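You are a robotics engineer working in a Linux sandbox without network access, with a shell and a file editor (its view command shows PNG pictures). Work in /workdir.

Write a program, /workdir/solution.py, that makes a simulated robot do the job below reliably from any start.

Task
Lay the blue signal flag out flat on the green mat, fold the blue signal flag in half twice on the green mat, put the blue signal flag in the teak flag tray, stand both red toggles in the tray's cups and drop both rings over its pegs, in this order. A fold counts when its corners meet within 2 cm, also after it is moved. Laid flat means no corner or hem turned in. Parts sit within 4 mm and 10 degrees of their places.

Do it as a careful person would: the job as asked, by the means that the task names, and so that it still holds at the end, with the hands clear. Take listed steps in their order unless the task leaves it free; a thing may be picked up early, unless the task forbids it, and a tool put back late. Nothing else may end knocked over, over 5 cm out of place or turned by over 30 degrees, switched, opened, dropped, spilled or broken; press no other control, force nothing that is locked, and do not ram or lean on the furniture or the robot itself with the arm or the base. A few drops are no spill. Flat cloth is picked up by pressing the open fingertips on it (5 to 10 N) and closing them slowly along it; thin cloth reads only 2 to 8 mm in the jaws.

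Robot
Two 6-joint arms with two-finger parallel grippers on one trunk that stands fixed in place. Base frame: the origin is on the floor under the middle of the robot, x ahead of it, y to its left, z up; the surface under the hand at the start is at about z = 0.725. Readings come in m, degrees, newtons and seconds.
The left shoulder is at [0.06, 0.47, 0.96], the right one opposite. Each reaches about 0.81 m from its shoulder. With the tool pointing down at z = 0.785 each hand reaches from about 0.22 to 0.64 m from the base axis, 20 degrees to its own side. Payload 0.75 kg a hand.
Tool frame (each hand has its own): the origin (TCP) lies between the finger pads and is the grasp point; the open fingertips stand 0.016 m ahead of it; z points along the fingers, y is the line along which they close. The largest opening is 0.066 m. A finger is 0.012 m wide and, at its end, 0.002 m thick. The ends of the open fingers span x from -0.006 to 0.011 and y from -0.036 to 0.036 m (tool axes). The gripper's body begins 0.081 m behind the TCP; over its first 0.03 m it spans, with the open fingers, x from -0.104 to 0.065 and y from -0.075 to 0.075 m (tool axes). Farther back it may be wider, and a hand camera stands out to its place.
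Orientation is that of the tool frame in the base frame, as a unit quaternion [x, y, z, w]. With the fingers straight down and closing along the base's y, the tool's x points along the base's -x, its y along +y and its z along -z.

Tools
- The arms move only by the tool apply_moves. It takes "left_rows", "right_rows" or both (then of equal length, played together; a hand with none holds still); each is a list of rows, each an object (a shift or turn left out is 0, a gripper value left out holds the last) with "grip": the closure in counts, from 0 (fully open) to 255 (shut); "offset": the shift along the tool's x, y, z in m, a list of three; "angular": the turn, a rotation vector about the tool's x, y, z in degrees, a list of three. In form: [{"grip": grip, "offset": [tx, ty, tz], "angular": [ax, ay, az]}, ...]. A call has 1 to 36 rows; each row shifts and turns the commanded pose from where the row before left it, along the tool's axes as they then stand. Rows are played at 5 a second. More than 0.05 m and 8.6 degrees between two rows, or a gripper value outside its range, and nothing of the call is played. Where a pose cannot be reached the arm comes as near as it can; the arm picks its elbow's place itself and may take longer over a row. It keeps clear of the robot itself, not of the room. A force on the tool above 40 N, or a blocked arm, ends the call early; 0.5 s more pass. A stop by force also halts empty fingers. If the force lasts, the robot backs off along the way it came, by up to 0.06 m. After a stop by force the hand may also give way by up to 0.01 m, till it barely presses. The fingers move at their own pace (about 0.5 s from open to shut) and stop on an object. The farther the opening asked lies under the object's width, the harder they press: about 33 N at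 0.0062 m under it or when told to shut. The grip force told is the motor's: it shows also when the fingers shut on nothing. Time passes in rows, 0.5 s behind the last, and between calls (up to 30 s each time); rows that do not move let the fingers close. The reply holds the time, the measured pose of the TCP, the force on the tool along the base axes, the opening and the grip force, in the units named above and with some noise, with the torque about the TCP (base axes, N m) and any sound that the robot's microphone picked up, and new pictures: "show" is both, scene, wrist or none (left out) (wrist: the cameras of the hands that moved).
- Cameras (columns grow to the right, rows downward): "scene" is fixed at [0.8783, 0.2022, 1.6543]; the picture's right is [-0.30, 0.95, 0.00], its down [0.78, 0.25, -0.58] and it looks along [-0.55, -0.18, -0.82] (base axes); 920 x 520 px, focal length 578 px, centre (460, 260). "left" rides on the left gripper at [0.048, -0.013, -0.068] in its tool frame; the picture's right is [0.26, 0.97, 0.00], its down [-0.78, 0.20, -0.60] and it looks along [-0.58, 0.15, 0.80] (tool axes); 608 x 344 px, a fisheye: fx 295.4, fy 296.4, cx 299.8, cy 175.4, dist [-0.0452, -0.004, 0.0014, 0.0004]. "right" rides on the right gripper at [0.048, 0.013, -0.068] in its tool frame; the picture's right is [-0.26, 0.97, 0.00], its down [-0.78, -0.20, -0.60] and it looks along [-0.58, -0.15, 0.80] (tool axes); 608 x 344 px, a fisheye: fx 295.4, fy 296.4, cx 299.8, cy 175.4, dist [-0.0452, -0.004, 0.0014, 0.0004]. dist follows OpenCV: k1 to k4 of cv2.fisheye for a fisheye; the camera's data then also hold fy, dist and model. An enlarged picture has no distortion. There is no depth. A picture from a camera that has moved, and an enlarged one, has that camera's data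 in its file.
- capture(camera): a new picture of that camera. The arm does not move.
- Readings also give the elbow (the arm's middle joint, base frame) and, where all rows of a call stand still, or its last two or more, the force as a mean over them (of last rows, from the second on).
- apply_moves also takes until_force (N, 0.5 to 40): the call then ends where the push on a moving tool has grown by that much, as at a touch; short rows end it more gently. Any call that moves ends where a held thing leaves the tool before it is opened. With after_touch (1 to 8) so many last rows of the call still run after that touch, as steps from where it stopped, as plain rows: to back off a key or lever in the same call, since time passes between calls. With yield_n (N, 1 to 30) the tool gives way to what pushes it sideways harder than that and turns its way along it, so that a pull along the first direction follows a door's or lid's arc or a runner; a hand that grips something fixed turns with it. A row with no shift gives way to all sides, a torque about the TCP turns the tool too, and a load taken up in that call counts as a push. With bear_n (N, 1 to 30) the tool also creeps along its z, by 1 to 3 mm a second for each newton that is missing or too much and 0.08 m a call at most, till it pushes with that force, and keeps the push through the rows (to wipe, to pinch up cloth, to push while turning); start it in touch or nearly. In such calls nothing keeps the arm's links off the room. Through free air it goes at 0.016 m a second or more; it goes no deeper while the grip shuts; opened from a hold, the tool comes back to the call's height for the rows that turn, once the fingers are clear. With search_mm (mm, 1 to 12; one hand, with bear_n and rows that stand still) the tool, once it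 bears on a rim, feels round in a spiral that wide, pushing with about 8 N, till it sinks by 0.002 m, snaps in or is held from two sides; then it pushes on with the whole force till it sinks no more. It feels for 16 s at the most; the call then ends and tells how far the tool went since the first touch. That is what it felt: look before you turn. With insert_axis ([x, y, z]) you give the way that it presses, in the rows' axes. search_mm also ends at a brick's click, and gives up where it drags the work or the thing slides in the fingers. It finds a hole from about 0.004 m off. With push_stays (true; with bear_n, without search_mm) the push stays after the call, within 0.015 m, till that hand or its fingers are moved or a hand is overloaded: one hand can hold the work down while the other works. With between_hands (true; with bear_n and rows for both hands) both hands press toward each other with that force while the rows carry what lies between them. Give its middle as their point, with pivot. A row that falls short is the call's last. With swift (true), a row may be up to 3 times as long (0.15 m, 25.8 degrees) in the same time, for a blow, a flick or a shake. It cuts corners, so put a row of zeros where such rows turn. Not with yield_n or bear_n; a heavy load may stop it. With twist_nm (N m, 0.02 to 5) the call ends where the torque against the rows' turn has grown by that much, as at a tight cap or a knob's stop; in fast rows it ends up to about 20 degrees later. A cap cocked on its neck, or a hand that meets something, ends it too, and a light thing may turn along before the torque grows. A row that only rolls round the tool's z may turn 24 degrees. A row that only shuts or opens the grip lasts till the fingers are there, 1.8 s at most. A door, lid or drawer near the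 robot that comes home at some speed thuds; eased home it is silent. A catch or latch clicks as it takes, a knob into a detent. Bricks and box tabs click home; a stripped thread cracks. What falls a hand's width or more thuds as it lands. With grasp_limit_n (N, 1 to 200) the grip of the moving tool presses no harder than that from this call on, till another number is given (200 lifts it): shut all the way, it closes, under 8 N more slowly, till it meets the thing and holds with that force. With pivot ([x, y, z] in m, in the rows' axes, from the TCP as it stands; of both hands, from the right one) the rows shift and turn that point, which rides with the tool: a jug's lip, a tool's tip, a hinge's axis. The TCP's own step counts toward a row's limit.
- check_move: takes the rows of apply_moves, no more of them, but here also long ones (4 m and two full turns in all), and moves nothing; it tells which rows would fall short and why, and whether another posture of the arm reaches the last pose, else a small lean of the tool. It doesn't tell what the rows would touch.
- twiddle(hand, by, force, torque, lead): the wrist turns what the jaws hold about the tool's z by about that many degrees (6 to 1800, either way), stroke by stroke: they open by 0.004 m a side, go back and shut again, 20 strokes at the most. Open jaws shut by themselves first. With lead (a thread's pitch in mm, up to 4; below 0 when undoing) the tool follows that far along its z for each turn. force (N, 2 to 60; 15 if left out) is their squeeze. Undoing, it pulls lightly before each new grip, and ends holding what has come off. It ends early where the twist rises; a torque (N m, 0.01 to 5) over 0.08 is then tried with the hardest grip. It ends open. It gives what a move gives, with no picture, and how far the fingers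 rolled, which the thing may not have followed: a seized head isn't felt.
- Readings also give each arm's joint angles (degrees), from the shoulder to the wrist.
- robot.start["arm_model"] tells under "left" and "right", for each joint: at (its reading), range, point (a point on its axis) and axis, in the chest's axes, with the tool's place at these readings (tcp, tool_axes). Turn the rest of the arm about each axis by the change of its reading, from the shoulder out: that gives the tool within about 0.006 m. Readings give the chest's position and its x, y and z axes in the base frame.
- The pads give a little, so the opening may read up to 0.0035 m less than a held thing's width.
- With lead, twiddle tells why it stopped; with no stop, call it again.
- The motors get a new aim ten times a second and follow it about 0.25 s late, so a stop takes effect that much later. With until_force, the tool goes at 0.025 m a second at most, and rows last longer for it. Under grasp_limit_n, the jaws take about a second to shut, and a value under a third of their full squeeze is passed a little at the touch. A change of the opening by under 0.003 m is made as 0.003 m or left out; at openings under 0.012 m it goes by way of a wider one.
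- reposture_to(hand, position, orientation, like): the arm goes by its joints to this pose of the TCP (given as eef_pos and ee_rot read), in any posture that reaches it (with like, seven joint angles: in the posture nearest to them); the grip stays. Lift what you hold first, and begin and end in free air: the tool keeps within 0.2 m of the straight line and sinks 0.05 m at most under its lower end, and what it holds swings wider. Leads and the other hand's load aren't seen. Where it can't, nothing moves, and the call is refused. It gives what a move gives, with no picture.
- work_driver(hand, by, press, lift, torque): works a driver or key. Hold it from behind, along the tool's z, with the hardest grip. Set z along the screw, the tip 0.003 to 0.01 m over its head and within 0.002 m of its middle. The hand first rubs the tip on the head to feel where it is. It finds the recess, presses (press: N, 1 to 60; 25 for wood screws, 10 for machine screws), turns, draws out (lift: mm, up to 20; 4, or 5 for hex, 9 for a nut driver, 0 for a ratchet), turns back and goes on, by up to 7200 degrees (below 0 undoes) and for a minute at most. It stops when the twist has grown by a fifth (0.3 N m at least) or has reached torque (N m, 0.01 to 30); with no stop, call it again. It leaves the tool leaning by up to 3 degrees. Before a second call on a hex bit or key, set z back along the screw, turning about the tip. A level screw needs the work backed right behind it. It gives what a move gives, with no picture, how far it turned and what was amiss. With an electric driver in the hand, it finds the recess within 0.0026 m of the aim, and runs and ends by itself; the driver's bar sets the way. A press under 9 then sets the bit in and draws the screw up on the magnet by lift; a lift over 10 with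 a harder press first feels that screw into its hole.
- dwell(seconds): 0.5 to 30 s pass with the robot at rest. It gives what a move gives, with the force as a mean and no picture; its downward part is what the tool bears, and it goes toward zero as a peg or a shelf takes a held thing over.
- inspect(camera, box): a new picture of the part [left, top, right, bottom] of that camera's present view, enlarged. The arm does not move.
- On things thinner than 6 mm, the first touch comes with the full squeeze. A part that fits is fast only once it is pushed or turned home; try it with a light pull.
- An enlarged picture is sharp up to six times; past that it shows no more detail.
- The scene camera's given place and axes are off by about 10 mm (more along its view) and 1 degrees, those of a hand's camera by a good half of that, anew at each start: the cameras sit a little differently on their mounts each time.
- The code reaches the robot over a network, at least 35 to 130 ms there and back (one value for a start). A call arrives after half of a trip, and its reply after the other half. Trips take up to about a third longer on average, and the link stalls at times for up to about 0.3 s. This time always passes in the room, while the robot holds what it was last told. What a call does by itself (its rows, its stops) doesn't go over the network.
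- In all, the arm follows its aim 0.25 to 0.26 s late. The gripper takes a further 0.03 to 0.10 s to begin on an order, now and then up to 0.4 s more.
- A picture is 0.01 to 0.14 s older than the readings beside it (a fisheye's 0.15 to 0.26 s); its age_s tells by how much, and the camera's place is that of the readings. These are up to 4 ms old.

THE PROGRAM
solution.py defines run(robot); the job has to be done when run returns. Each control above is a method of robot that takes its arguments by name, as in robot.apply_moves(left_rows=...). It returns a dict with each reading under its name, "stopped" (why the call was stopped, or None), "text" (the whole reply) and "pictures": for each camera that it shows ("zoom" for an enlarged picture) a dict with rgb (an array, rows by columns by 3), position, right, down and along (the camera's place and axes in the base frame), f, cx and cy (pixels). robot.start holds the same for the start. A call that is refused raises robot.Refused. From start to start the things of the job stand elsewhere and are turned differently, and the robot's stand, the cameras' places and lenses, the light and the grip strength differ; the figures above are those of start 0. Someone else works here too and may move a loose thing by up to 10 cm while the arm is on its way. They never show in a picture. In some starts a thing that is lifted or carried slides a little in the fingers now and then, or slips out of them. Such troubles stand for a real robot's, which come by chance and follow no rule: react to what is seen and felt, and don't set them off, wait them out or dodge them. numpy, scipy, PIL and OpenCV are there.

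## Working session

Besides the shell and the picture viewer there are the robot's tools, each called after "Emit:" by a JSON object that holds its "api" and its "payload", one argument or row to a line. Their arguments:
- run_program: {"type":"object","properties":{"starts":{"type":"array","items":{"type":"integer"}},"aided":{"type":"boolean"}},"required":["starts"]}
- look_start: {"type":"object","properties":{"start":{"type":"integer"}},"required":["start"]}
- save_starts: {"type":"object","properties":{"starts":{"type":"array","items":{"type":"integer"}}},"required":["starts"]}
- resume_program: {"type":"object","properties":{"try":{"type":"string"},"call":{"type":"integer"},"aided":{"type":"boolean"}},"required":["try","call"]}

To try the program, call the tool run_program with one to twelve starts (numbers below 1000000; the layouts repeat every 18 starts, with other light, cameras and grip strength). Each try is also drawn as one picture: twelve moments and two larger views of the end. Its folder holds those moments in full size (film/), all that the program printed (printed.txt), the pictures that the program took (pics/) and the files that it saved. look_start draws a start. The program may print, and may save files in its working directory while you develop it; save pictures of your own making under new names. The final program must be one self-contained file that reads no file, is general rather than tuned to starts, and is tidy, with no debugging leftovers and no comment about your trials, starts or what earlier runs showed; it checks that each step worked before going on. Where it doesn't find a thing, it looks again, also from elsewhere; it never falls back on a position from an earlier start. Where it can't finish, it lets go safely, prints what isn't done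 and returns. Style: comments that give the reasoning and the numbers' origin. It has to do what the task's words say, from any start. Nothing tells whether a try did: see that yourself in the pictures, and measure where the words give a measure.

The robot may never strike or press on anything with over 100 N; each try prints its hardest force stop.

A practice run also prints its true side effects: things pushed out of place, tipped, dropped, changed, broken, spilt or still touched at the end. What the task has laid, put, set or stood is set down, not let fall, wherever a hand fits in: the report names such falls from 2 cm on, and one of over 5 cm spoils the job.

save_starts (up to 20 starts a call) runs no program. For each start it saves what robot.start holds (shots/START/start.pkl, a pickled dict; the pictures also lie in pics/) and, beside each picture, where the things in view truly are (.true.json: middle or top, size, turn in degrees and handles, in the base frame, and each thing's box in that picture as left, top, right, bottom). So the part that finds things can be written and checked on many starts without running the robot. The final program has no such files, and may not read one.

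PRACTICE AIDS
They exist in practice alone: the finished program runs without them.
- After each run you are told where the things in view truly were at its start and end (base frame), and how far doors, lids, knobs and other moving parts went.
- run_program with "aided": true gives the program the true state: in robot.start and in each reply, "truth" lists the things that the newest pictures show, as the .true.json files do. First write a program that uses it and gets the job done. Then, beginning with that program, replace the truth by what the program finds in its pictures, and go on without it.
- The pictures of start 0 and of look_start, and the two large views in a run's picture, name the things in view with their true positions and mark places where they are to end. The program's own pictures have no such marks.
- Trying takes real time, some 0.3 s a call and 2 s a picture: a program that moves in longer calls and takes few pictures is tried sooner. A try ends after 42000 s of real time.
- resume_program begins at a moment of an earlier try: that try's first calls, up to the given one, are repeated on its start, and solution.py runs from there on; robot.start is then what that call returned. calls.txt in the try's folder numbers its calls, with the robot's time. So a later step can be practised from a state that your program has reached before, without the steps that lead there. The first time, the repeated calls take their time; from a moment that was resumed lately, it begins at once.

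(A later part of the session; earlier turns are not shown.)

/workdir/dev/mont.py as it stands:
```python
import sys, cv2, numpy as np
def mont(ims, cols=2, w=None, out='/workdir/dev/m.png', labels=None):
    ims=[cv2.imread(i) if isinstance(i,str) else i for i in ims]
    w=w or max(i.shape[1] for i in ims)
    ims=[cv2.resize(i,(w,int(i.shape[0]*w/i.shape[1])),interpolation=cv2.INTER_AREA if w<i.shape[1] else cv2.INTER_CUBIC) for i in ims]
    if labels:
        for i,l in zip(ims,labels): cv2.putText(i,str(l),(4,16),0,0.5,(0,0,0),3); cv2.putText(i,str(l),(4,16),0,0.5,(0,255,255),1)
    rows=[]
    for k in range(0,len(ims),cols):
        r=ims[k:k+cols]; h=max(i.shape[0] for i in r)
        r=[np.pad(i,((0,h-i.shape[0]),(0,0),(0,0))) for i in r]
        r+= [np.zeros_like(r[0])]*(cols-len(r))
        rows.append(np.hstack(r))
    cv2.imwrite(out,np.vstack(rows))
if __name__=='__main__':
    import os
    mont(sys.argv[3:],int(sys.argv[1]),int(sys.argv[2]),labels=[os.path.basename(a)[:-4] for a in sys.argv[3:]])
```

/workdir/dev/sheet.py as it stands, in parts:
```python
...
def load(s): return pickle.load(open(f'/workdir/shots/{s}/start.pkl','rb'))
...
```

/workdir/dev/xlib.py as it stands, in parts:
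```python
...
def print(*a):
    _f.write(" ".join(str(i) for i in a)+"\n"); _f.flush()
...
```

```bash
cd /workdir; sed -n 20,73p dev/x3.py | cut -c1-260; python3 dev/mont.py 4 480 $(for s in 0 18 36 54; do ls runs/006_start$s/s0[3458]*.jpg;  done)
```

```text
    off=mat.place[:2]-thing(robot.start,'green mat')[0]['top'][:2]; log('V',V,'mat',mat.place,off)
    C=corners(rig,off); my=mat.place[1]
    eL=unit(C[3]-C[0]); eR=unit(C[2]-C[1])
    pL=C[0]+0.12*eL+0.012*np.cross(eL,UP); pR=C[1]+0.14*eR-0.02*np.cross(eR,UP)
    G={L:tips_at(pL,attitude(bearing(eL)-90,20)),R:tips_at(pR,attitude(bearing(eR)+90,20))}
    rig.move({a:shifted(T,UP*0.08) for a,T in G.items()},0.22)
    press(rig,G,JAW,force=[7,5,9][V%3])
    W=0.38
    dL=np.array([0,my+W/2-0.012-pL[1],0]); dR=np.array([0,my-W/2+0.02-pR[1],0])
    slide(rig,{L:(dL,-np.radians(bearing(eL))),R:(dR,-np.radians(bearing(eR)))},10,bear_n=[7,5,9][V%3]); logarm(rig,'drag'); logflag(rig)
    for i in range(2):
        slide(rig,{L:(np.array([0,0.006,0]),0),R:(np.array([0,-0.006,0]),0)},2,bear_n=[7,5,9][V%3]); logarm(rig,'drag'); logflag(rig)
    G={a:shifted(a.pose,UP*0.06) for a in rig.arms}; rig.move(G); logarm(rig,'up',G); logflag(rig,'FLAT'); snap(rig,'flat')
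    # fold 1
    ang,w,endlean,h=[(0,.03,0,.12),(45,.03,0,.12),(90,.03,0,.12),(0,.02,0,.12),(45,.02,0,.12),(90,.02,0,.12),(0,.045,0,.12),(45,.045,0,.12),(0,.03,35,.12),(45,.03,35,.12),(90,.03,35,.12),(45,.03,35,.08)][V%12]
    C=corners(rig,off); G={};U={};tg={}
    for a,c,n in ((L,C[3],C[0]),(R,C[2],C[1])):
        u=np.array([-np.sin(np.radians(ang)),-a.side*np.cos(np.radians(ang)),0]); U[a]=u
        outer=c+np.array([-0.011,-a.side*0.011,0]); inner=outer+w*u
        G[a]=tips_at(outer+u*w/2,attitude(-a.side*ang,15))
        tg[a]=n+(inner-c)*[-1,1,0]
    rig.move({a:shifted(T,UP*0.06) for a,T in G.items()},0.22)
    press(rig,G,w); keep(rig.look(L),'Lpress')
    slide(rig,{a:(U[a]*w/2,0) for a in G},5,w=0,bear_n=7); logarm(rig,'shut'); logflag(rig); 
    P={}
    for a in G:
        p0=tips_of(a.pose);R0=a.pose[:3,:3];R1=turn([0,-np.radians(endlean),0])@attitude(-a.side*ang,0); P[a]=[]
        for s in np.linspace(0,1,11)[1:]:
            p=p0+(tg[a]-p0)*(1-np.cos(np.pi*s))/2+UP*(h*np.sin(np.pi*s)+0.014*s)
            P[a].append(tips_at(p,between(frame(R0,p),frame(R1,p),s)[:3,:3]))
    rig.move({a:P[a][:2] for a in G},0.1); logarm(rig,'lift',{a:P[a][1] for a in G}); logflag(rig)
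    rig.move({a:P[a][2:5] for a in G},0.1); logflag(rig); snap(rig,'apex')
    rig.move({a:P[a][5:] for a in G},0.1); logarm(rig,'laid',{a:P[a][-1] for a in G}); logflag(rig); keep(rig.look(L),'Llaid')
    rig.hold(list(G),3,jaws={a:0.03 for a in G}); logflag(rig)
    rig.move({a:shifted(a.pose,UP*0.1+[0,a.side*0.03,0]) for a in G}); logflag(rig,'FOLD1'); snap(rig,'fold1')
    # fold 2
    ang,w,along=[(0,.03,.5),(90,.03,.5),(0,.045,.5),(90,.045,.5),(0,.066,.5),(90,.066,.5),(0,.03,.15),(90,.03,.15),(0,.045,.15),(90,.045,.2),(45,.045,.15),(90,.066,.3)][(V*5)%12]
    log('fold2',ang,w,along)
    rig.move({R:frame(attitude(0),[0.3,-0.4,0.95])},0.22)
    C=corners(rig,off); x0=max(C[0][0],C[3][0]); yl=min(C[0][1],C[3][1]); yr=(C[1][1]+C[2][1])/2
    u=np.array([np.sin(np.radians(ang)),-np.cos(np.radians(ang)),0])
    mid=np.array([x0+along*0.145,yl-0.013,TABLE])+np.array([0,u[1]*w/2,0])
    G={L:tips_at(mid,attitude(-ang if ang!=45 else 45,10))}
    rig.move({a:shifted(T,UP*0.07) for a,T in G.items()},0.22)
    press(rig,G,w,force=8); keep(rig.look(L),'Lpress2')
    slide(rig,{L:(np.array([0,u[1]*w/2,0]),0)},6,w=0,bear_n=8); logarm(rig,'shut',G); logflag(rig)
    p0=tips_of(L.pose);R0=L.pose[:3,:3]; t=np.array([p0[0],yr+(yl-p0[1]),TABLE]); R1=turn([-np.radians(25),0,0])@attitude(-ang if ang!=45 else 45,0); P=[]
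    for s in np.linspace(0,1,11)[1:]:
        p=p0+(t-p0)*(1-np.cos(np.pi*s))/2+UP*(0.14*np.sin(np.pi*s)+0.025*s)
        P.append(tips_at(p,between(frame(R0,p),frame(R1,p),s)[:3,:3]))
    rig.move({L:P[:4]},0.1); logflag(rig); snap(rig,'apex2')
    rig.move({L:P[4:]},0.1); logarm(rig,'laid',{L:P[-1]}); logflag(rig)
    rig.hold([L],3,jaws={L:0.03})
    rig.move({L:[shifted(L.pose,UP*0.08),shifted(L.pose,[0,0.2,0.2])]},0.2); logflag(rig,'FOLD2'); snap(rig,'fold2',(0.36,-0.05),0.2)
```

View /workdir/dev/m.png

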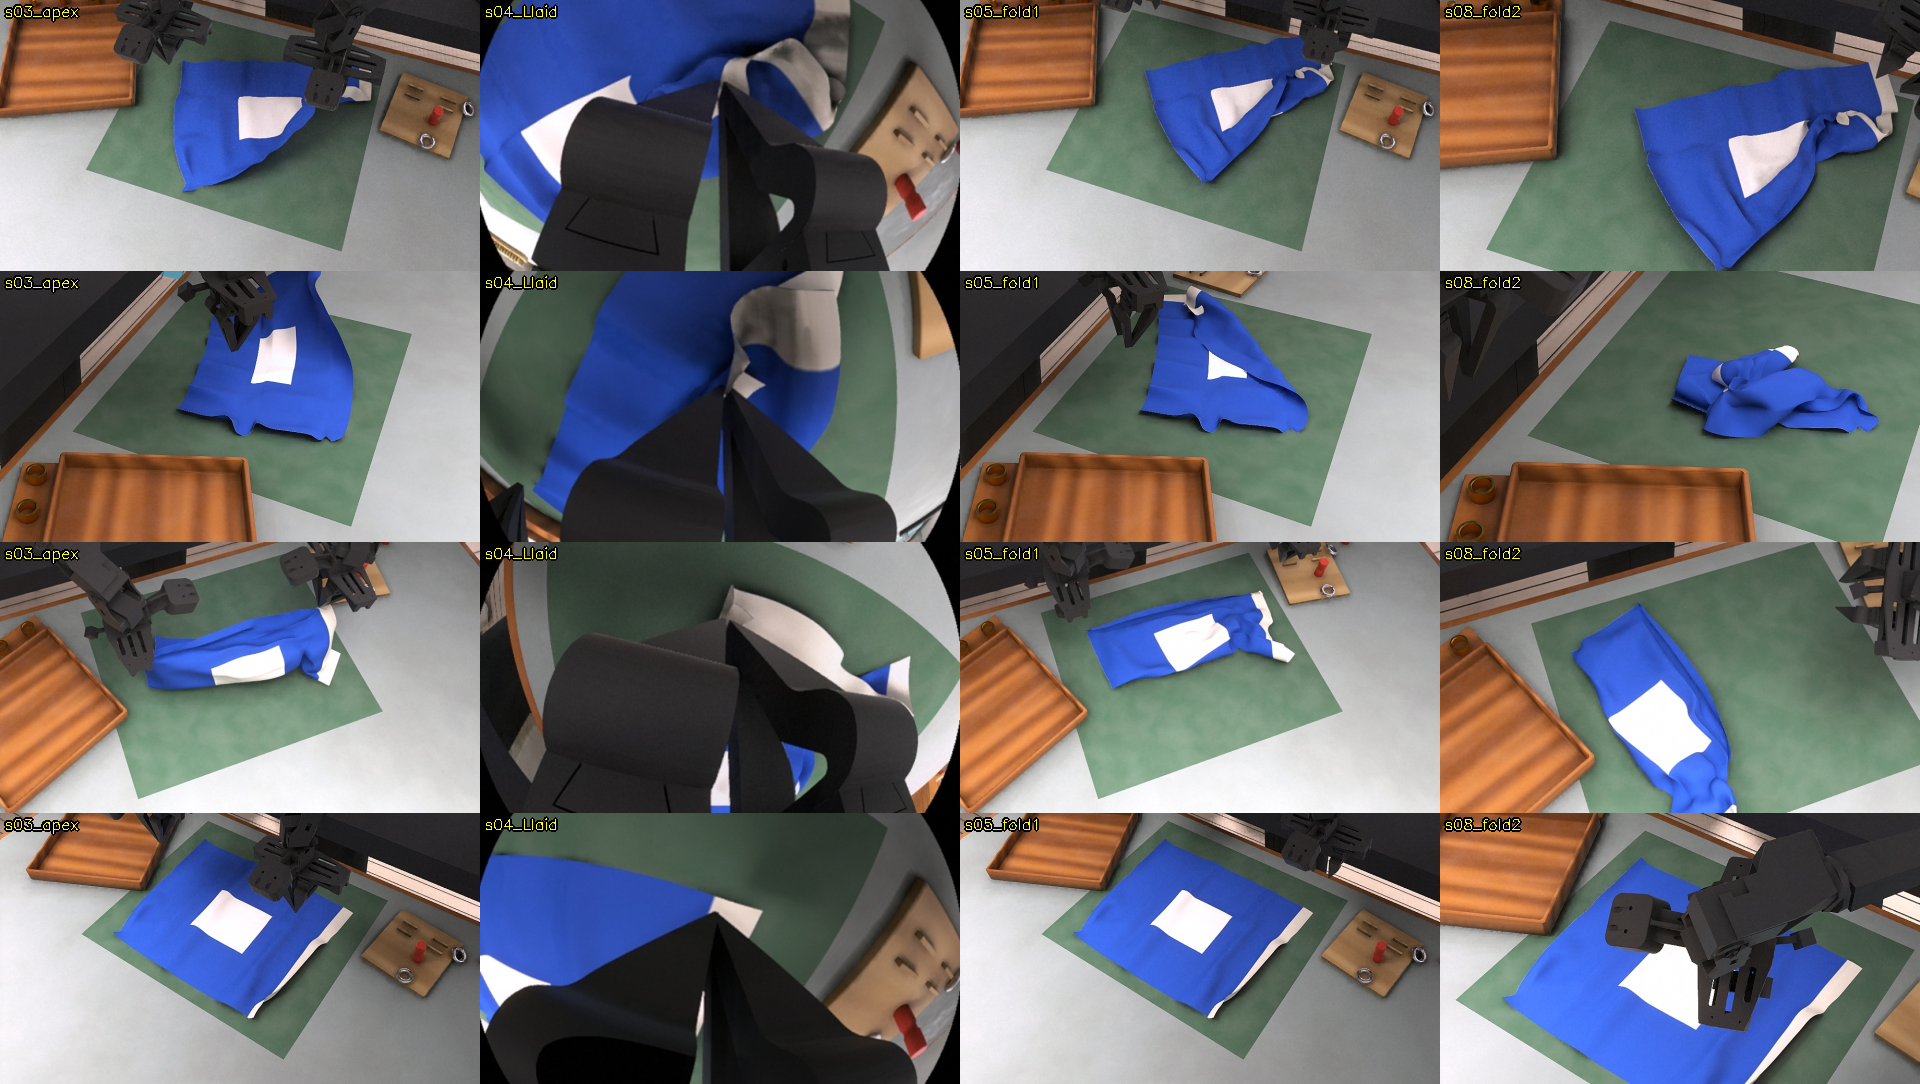

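```bash
cd /workdir; for r in 013 014; do for s in 0 18 36 54 72 90 108 126 144 162 180 198; do echo -n "$r $s: "; grep -E "PINCH 1" runs/${r}_start$s/log.txt | sed 's/ *PINCH 1//' | tr '\n' ' '; grep -E "REL L1" runs/${r}_start$s/log.txt | head -1 | sed 's/.*back/back/' | tr '\n' ' '; echo; done; done; sed -n 1,45p runs/014_start198/log.txt | cut -c1-200 | tail -32
```

```text
013 0:  0 l w 0.0015 d [120. 106.]  0 r w 0.0017 d [121. 108.] back [106.  99.  88.  95.] across [ 186. -192. -192.  183.] z [ 3.  0.  0. 11.]  
013 18:  0 l w 0.0015 d [119. 109.]  0 r w 0.0017 d [121. 105.] back [108.  89. 100. 102.] across [ 187. -177. -191.  186.] z [3. 0. 0. 9.]  
013 36:  0 l w 0.0017 d [118.  99.]  0 r w 0.0049 d [123. 112.] back [120. 112. 102. 103.] across [ 188. -191. -186.  177.] z [ 3.  0.  1. 10.]  
013 54:  0 l w 0.0019 d [121. 108.]  0 r w 0.0019 d [114. 117.] back [100. 101. 107. 103.] across [ 190. -189. -186.  189.] z [ 2.  0.  0. 11.]  
013 72:  0 l w 0.0015 d [120. 110.]  0 r w 0.0015 d [120. 101.] back [106. 101.  96. 101.] across [ 188. -192. -191.  181.] z [ 3.  0.  1. 11.]  
013 90:  0 l w 0.0067 d [123. 115.]  0 r w 0.0016 d [121. 107.] back [108. 107.  92.  95.] across [ 190. -190. -190.  184.] z [ 4.  0.  1. 11.]  
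013 108:  0 l w 0.0015 d [121. 108.]  0 r w 0.0018 d [114. 104.] back [106.  87.  97.  94.] across [ 187. -162. -188.  186.] z [ 3.  0.  6. 11.]  
013 126:  0 l w 0.0016 d [113. 103.]  0 r w 0.0016 d [109. 105.] back [108. 103. 102. 101.] across [ 187. -193. -186.  188.] z [ 2.  0.  1. 12.]  
013 144:  0 l w 0.0047 d [104.  95.]  0 r w 0.0022 d [111. 102.] back [100. 102.  95.  88.] across [ 181. -196. -184.  192.] z [ 1.  0.  1. 10.]  
013 162:  0 l w 0.0037 d [122. 110.]  0 r w 0.0031 d [123. 106.] back [121. 114. 100. 100.] across [ 184. -196. -194.  181.] z [ 3.  0.  1. 10.]  
013 180:  0 l w 0.0019 d [121. 106.]  0 r w 0.0016 d [110. 114.] back [112. 101. 104. 102.] across [ 187. -193. -186.  188.] z [ 3.  0.  0. 12.]  
013 198:  0 l w 0.0016 d [123. 108.]  0 r w 0.0016 d [113. 107.] back [107. 103.  94.  95.] across [ 188. -191. -189.  187.] z [ 3.  0.  1. 12.]  
014 0:  l w 0.0017 d [109, 108]  r w 0.0017 d [104, 119] back [ 90.  88. 105. 101.] across [ 187. -191. -187.  190.] z [3. 0. 0. 9.]  
014 18:  l w 0.0017 d [108, 113]  r w 0.0018 d [104, 119] back [ 91.  85. 113. 110.] across [ 188. -191. -190.  186.] z [ 3.  0.  0. 10.]  
014 36:  l w 0.0017 d [113, 110]  r w 0.0017 d [110, 134] back [100.  93. 118. 108.] across [ 187. -192. -184.  191.] z [ 2.  0.  0. 12.]  
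014 54:  l w 0.0019 d [109, 111]  r w 0.0019 d [100, 117] back [ 99.  92. 106. 107.] across [ 187. -192. -189.  187.] z [ 3.  0.  0. 11.]  
014 72:  l w 0.0015 d [113, 107]  r w 0.0015 d [111, 113] back [ 98. 104. 102.  97.] across [ 192. -186. -188.  186.] z [ 3.  0.  0. 12.]  
014 90:  l w 0.0016 d [111, 111]  r w 0.0016 d [112, 114] back [ 99.  92. 107. 108.] across [ 188. -192. -189.  187.] z [ 3.  0.  0. 11.]  
014 108:  l w 0.0018 d [98, 120]  r w 0.0018 d [99, 113] back [ 89.  89. 101. 107.] across [ 189. -190. -190.  185.] z [ 4.  0.  0. 11.]  
014 126:  l w 0.0016 d [114, 113]  r w 0.0016 d [102, 119] back [ 89.  78. 109. 103.] across [ 186. -193. -187.  186.] z [ 2.  0.  0. 12.]  
014 144:  l w 0.0018 d [94, 92]  r w 0.0018 d [92, 97] back [84. 82. 94. 92.] across [ 183. -196. -181.  192.] z [ 2.  0.  0. 11.]  
014 162:  l w 0.0018 d [115, 112]  r w 0.0018 d [112, 113] back [102.  97.  99.  98.] across [ 188. -192. -189.  186.] z [ 3.  0.  0. 11.]  
014 180:  l w 0.0019 d [113, 111]  r w 0.0019 d [101, 119] back [ 96.  86. 100.  99.] across [ 186. -193. -187.  191.] z [0. 0. 0. 8.]  
014 198:  l w 0.0018 d [115, 118]  r w 0.0016 d [105, 135] back [101.  88. 119. 114.] across [ 187. -192. -186.  189.] z [ 2.  0.  0. 12.]  
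down     l t16.9 tip [0.4171 0.1786 0.7285] err [ 0.6 -1.6 -1.5] F [0.2 0.5 1.4] w 0.066 0.1 
down     r t16.9 tip [ 0.4125 -0.1611  0.726 ] err [-2.2  0.2 -4. ] F [-2.3 -3.   2. ] w 0.066 0.1 
touch    l t20.3 tip [0.4178 0.1793 0.7253] err [ 1.3 -0.9  0.3] F [-5.6  2.8  4.1] w 0.066 0.1 
touch    r t20.3 tip [ 0.4172 -0.1592  0.7296] err [2.5 2.1 4.6] F [-0.4 -0.6  1.1] w 0.066 0.0 
   felt [np.float64(12.7), np.float64(13.2)] [10, 10]
bear     l t21.5 tip [0.4181 0.1791 0.725 ] err [ 1.6 -1.1 -0. ] F [-0.6  1.4 14.7] w 0.0657 0.0 
bear     r t21.5 tip [ 0.4146 -0.161   0.7243] err [-0.1  0.3 -0.7] F [ 4.1  1.7 15.2] w 0.0659 0.1 
   stroke [0.066] ['l 0.23 z-0.0 F18 w65.8', 'r -0.11 z-0.9 F10 w65.6'] 
   stroke [0.06] ['l -0.17 z-0.1 F14 w60.0', 'r 0.22 z-0.8 F11 w59.7'] 
   stroke [0.053] ['l 0.31 z0.2 F18 w51.4', 'r -0.43 z-0.8 F14 w53.4'] 
   stroke [0.043] ['l -0.01 z-0.2 F16 w41.3', 'r -0.03 z-0.9 F9 w42.9'] 
   stroke [0.03, 0.016, 0, 0] ['l 0.07 z-0.1 F19 w1.8', 'r 0.05 z-0.9 F8 w1.6'] 
   PINCH 1 l w 0.0018 d [115, 118]
   PINCH 1 r w 0.0016 d [105, 135]
   reach start l 0.521(-18,51,-46)p263
   reach start r 0.529(-18,53,-45)p263
   handgap [125]
   REL hang       x0.570 h150,151 back [-19. -18.   8.  24.] across [ 183. -179. -185.  172.] z [43. 50. 26. 35.] 
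   reach fling l 0.455(-20,43,-37)p187 0.397(-23,35,-25)p108 0.377(-24,32,-20)p75 0.367(-25,29,-16)p58 0.364(-27,28,-14)p52
   reach fling r 0.465(-20,45,-36)p187 0.409(-22,36,-25)p108 0.389(-23,33,-19)p75 0.379(-24,31,-16)p58 0.376(-25,29,-14)p52
   handgap [125, 125, 125, 125, 125]
   REL L1         x0.339 h15,18 back [101.  88. 119. 114.] across [ 187. -192. -186.  189.] z [ 2.  0.  0. 12.] 
   GAPS pat t 39.9 [[0.436, 0.186, 0.728], [0.417, -0.193, 0.725], [0.448, -0.187, 0.725], [0.449, 0.186, 0.741]] open 0.46 top 0.743 | 03 [13.  0. 13.] 12 [31.  6.  0.] 01 [ -19. -379.   -3.] max 381
   GAPS FOLD1 t 42.4 [[0.436, 0.183, 0.728], [0.415, -0.195, 0.725], [0.446, -0.19, 0.725], [0.449, 0.183, 0.742]] open 0.47 top 0.743 | 03 [13.  0. 14.] 12 [31.  5.  0.] 01 [ -21. -378.   -3.] max 38
   reach pinch2 r 0.525(-35,53,85)p100 0.527(-38,48,90)p84
down     r t49.5 tip [0.3959 0.0001 0.7349] err [-0.7  0.8 -2.3] F [-2.2 -5.5  1.8] w 0.066 0.0 
touch    r t51.2 tip [ 0.3972 -0.0004  0.7301] err [0.6 0.2 0.8] F [-4.  -6.5  5.5] w 0.0659 0.1 
   felt [np.float64(26.1)] [16]
bear     r t52.4 tip [0.3979 0.     0.7298] err [1.3 0.7 0.6] F [ 3.1  2.4 28.1] w 0.066 0.1 
   REL pressed   h5 back [ 188. -192. -185.  188.] across [37. 29. 60. 50.] z [ 3.  0.  0. 16.] MAX 381.0 open 0.47 top 0.743 w 0.066 
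   stroke [0.066] ['r -0.02 z4.8 F27 w66.0'] 
   stroke [0.06] ['r 0.05 z4.7 F28 w59.0'] 
```

```bash
cd /workdir; ls runs/013_start0/*.jpg | tr '\n' ' '; for s in 0 18 36 54 72 90 108 126 144 162 180 198; do echo "== $s $(grep -E '^mode' runs/013_start$s/log.txt)"; grep -E "PINCH|REL" runs/013_start$s/log.txt | sed -n '5,12p' | cut -c1-170; done | head -120
```

```text
runs/013_start0/s01_fold1.jpg runs/013_start0/s02_badl.jpg runs/013_start0/s03_badl.jpg runs/013_start0/s04_badl.jpg runs/013_start0/s05_shut2l.jpg runs/013_start0/s06_shut2r.jpg runs/013_start0/s07_fold2r.jpg runs/013_start0/s08_shut3r.jpg runs/013_start0/s09_mid.jpg runs/013_start0/s10_trayr.jpg == 0 mode B 1 1 cw 0.122 0 fr
   PINCH 2 0 r w 0.003 d [155. 146.]
   PINCH 2 0 l w 0.0 d [155. 146.]
   PINCH 2 1 r w 0.003 d [155. 145.]
   PINCH 2 1 l w 0.0 d [153. 147.]
   PINCH 2 2 r w 0.0029 d [155. 144.]
   PINCH 2 2 l w 0.0 d [149. 150.]
   REL hang       x0.542 h170,174 back [10. 11. 23. 73.] across [  -4.  -59. -130.  -80.] z [ 0.  0. 51. 49.] 
   REL L2         x0.312 h15,14 back [212. 202.  65. 122.] across [  -4.  -57. -174. -124.] z [ 5. 12.  2.  8.] 
== 18 mode B 2 2 cw 0.108 1 nr
   PINCH 2 0 r w 0.002 d [140. 145.]
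   PINCH 2 0 l w 0.0036 d [139. 146.]
   REL hang       x0.542 h171,173 back [ -2.   3. -15.  46.] across [-81. -69. -90. -73.] z [33. 32. 31. 45.] 
   REL L2         x0.314 h14,16 back [138. 139. 128. 139.] across [-71. -57. -84. -60.] z [ 6. 12.  1. 19.] 
== 36 mode B 3 2 cw 0.122 1 fr
   PINCH 2 0 r w 0.002 d [142. 131.]
   PINCH 2 0 l w 0.0064 d [137. 136.]
   REL hang       x0.541 h171,174 back [  3.   5. -27.  26.] across [-105. -109. -100.  -80.] z [37. 35. 41. 36.] 
   REL L2         x0.312 h14,16 back [139. 137. 123. 140.] across [ -98.  -98. -100.  -68.] z [ 7.  5.  0. 15.] 
== 54 mode B 2 1 cw 0.108 0 nr
   PINCH 2 0 r w 0.0019 d [140. 158.]
   PINCH 2 0 l w 0.0041 d [149. 148.]
   REL hang       x0.541 h171,174 back [ 27.  17. -26.  51.] across [-93. -55. -60. -95.] z [43. 19. 21. 61.] 
   REL L2         x0.312 h17,17 back [127. 146.  74. 125.] across [-95. -42. -55. -94.] z [ 4.  5.  0. 11.] 
== 72 mode A 1 2 cw 0.112 0 fr
   PINCH 2 0 r w 0.0015 d [148. 151.]
   PINCH 2 0 l w 0.0015 d [146. 153.]
   REL hang       x0.544 h178,188 back [-19. -20. -30.  21.] across [-16.  -6. -73. -84.] z [ 0.  0. 39. 44.] 
   REL L2         x0.312 h15,14 back [198. 171. 144. 152.] across [ -6.  26. -64. -72.] z [ 3.  3.  1. 13.] 
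== 90 mode A 2 1 cw 0.112 1 nr
   PINCH 2 0 r w 0.0016 d [159. 154.]
   PINCH 2 0 l w 0.0 d [155. 158.]
   PINCH 2 1 r w 0.0016 d [160. 153.]
   PINCH 2 1 l w 0.0 d [157. 156.]
   PINCH 2 2 r w 0.0016 d [160. 153.]
   PINCH 2 2 l w 0.0 d [159. 155.]
   REL hang       x0.545 h179,193 back [ 69. -36.  62.  74.] across [  12.  -41. -111.  -81.] z [ 2.  0. 67. 47.] 
   REL L2         x0.310 h16,15 back [246. 156. 110. 132.] across [  79.  -36. -109. -119.] z [ 2.  9.  5. 25.] 
== 108 mode B 1 2 ccw 0.108 0 nr
   PINCH 2 0 l w 0.002 d [131. 138.]
   PINCH 2 0 r w 0.0066 d [129. 140.]
   REL hang       x0.541 h174,172 back [ 21.  16.  28. -22.] across [93. 65. 90. 80.] z [41. 37. 34. 43.] 
   REL L2         x0.315 h11,14 back [133. 140. 151. 118.] across [83. 61. 78. 54.] z [2. 0. 0. 0.] 
== 126 mode B 2 1 ccw 0.122 1 nr
   PINCH 2 0 l w 0.0016 d [135. 126.]
   PINCH 2 0 r w 0.0 d [123. 138.]
   PINCH 2 1 l w 0.0016 d [135. 126.]
   PINCH 2 1 r w 0.0 d [136. 126.]
   PINCH 2 2 l w 0.0016 d [136. 125.]
   PINCH 2 2 r w 0.0 d [111. 150.]
   REL hang       x0.541 h175,171 back [-1. 38.  3. 16.] across [ 39.  43. 140. -10.] z [ 2.  0. 67. 35.] 
   REL L2         x0.311 h14,15 back [160. 206. 105. 141.] across [ 33.  42. 142.   8.] z [23. 20. 32. 34.] 
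== 144 mode B 3 1 ccw 0.108 1 nr
   PINCH 2 0 l w 0.0022 d [129. 127.]
   PINCH 2 0 r w 0.0 d [133. 123.]
   PINCH 2 1 l w 0.0022 d [129. 127.]
   PINCH 2 1 r w 0.0 d [133. 123.]
   PINCH 2 2 l w 0.0022 d [128. 127.]
   PINCH 2 2 r w 0.0 d [134. 121.]
   REL hang       x0.543 h173,173 back [ -7.   1.  30. -21.] across [125. 136. 140. 126.] z [52. 56. 77. 56.] 
   REL L2         x0.309 h15,15 back [113. 110.  98. 109.] across [132. 151. 145. 135.] z [0. 0. 0. 0.] 
== 162 mode B 2 2 ccw 0.122 0 nr
   PINCH 2 0 l w 0.0022 d [151. 145.]
   PINCH 2 0 r w 0.002 d [150. 147.]
   REL hang       x0.542 h174,172 back [ -2.  -2.  25. -25.] across [75. 80. 64. 39.] z [21. 29. 29. 23.] 
   REL L2         x0.313 h14,17 back [146. 147. 149. 113.] across [76. 81. 60. 35.] z [0. 0. 0. 0.] 
== 180 mode A 3 1 ccw 0.112 0 nr
   PINCH 2 0 l w 0.0019 d [126. 128.]
   PINCH 2 0 r w 0.0 d [122. 131.]
   PINCH 2 1 l w 0.0016 d [126. 127.]
   PINCH 2 1 r w 0.0 d [127. 126.]
   PINCH 2 2 l w 0.0016 d [126. 127.]
   PINCH 2 2 r w 0.0 d [133. 120.]
   REL hang       x0.545 h194,182 back [-64.  -8. -24.  37.] across [ 38.  58. 142.  43.] z [ 2.  0. 98. 40.] 
   REL L2         x0.313 h14,19 back [117. 153.  76. 150.] across [ 86.  47. 165.  49.] z [ 4.  0.  0. 19.] 
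== 198 mode A 2 2 ccw 0.112 1 nr
   PINCH 2 0 l w 0.0016 d [130. 136.]
   PINCH 2 0 r w 0.0 d [140. 125.]
   PINCH 2 1 l w 0.0016 d [129. 136.]
   PINCH 2 1 r w 0.0 d [132. 132.]
   PINCH 2 2 l w 0.0016 d [129. 136.]
   PINCH 2 2 r w 0.0 d [132. 133.]
   REL hang       x0.545 h194,179 back [-94.  -5.  -8. -43.] across [ 93.  12. 114.  74.] z [ 2.  0. 65. 56.] 
   REL L2         x0.313 h18,16 back [ 83. 147. 124. 142.] across [ 98.  43. 123.  87.] z [0. 0. 0. 0.] 
```

```bash
cd /workdir; python3 dev/mont.py 2 900 runs/014_start72/film/11_*.png runs/014_start144/film/11_*.png runs/014_start180/film/11_*.png runs/014_start72/film/10_*.png; python3 - <<'E'
import json
for t in json.load(open('/workdir/shots/0/pics/000_scene.true.json'))['things']: print({k:v for k,v in t.items() if k!='box'})
E
```

```text
{'name': 'blue signal flag', 'centre': [0.416, 0.02, 0.732], 'corners': [[0.566, 0.097, 0.725], [0.277, 0.141, 0.725], [0.268, -0.113, 0.736], [0.568, -0.105, 0.725]], 'top_z': 0.755, 'own_corners': [[0.277, 0.141, 0.725], [0.268, -0.113, 0.736], [0.568, -0.105, 0.725], [0.572, 0.09, 0.727]], 'lies_open': 0.63}
{'name': 'green mat', 'top': [0.415, 0.005, 0.725], 'size': [0.46, 0.38], 'yaw': -90.0}
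{'name': 'teak flag tray inside', 'top': [0.408, -0.359, 0.731], 'size': [0.238, 0.223], 'yaw': -66.0}
{'name': 'teak flag tray', 'centre': [0.385, -0.369, 0.741], 'size': [0.25, 0.285, 0.032], 'yaw': -66.0, 'tilt': 0, 'foot_top_z': [0.725, 0.757]}
{'name': 'flag toggle', 'centre': [0.268, 0.445, 0.747], 'size': [0.018, 0.018, 0.045], 'yaw': 27.0, 'tilt': 0, 'foot_top_z': [0.725, 0.77]}
{'name': 'halyard ring', 'centre': [0.282, 0.4, 0.735], 'size': [0.03, 0.03, 0.007], 'yaw': -65.0, 'tilt': 32, 'foot_top_z': [0.721, 0.749]}
{'name': 'flag toggle', 'centre': [0.329, 0.341, 0.756], 'size': [0.018, 0.018, 0.045], 'yaw': -42.0, 'tilt': 0, 'foot_top_z': [0.734, 0.779]}
{'name': 'halyard ring', 'centre': [0.374, 0.336, 0.737], 'size': [0.03, 0.03, 0.007], 'yaw': -177.0, 'tilt': 0, 'foot_top_z': [0.734, 0.741]}
{'name': 'toggle board', 'centre': [0.314, 0.325, 0.733], 'size': [0.13, 0.14, 0.016], 'yaw': -98.0, 'tilt': 0, 'foot_top_z': [0.725, 0.741]}
```

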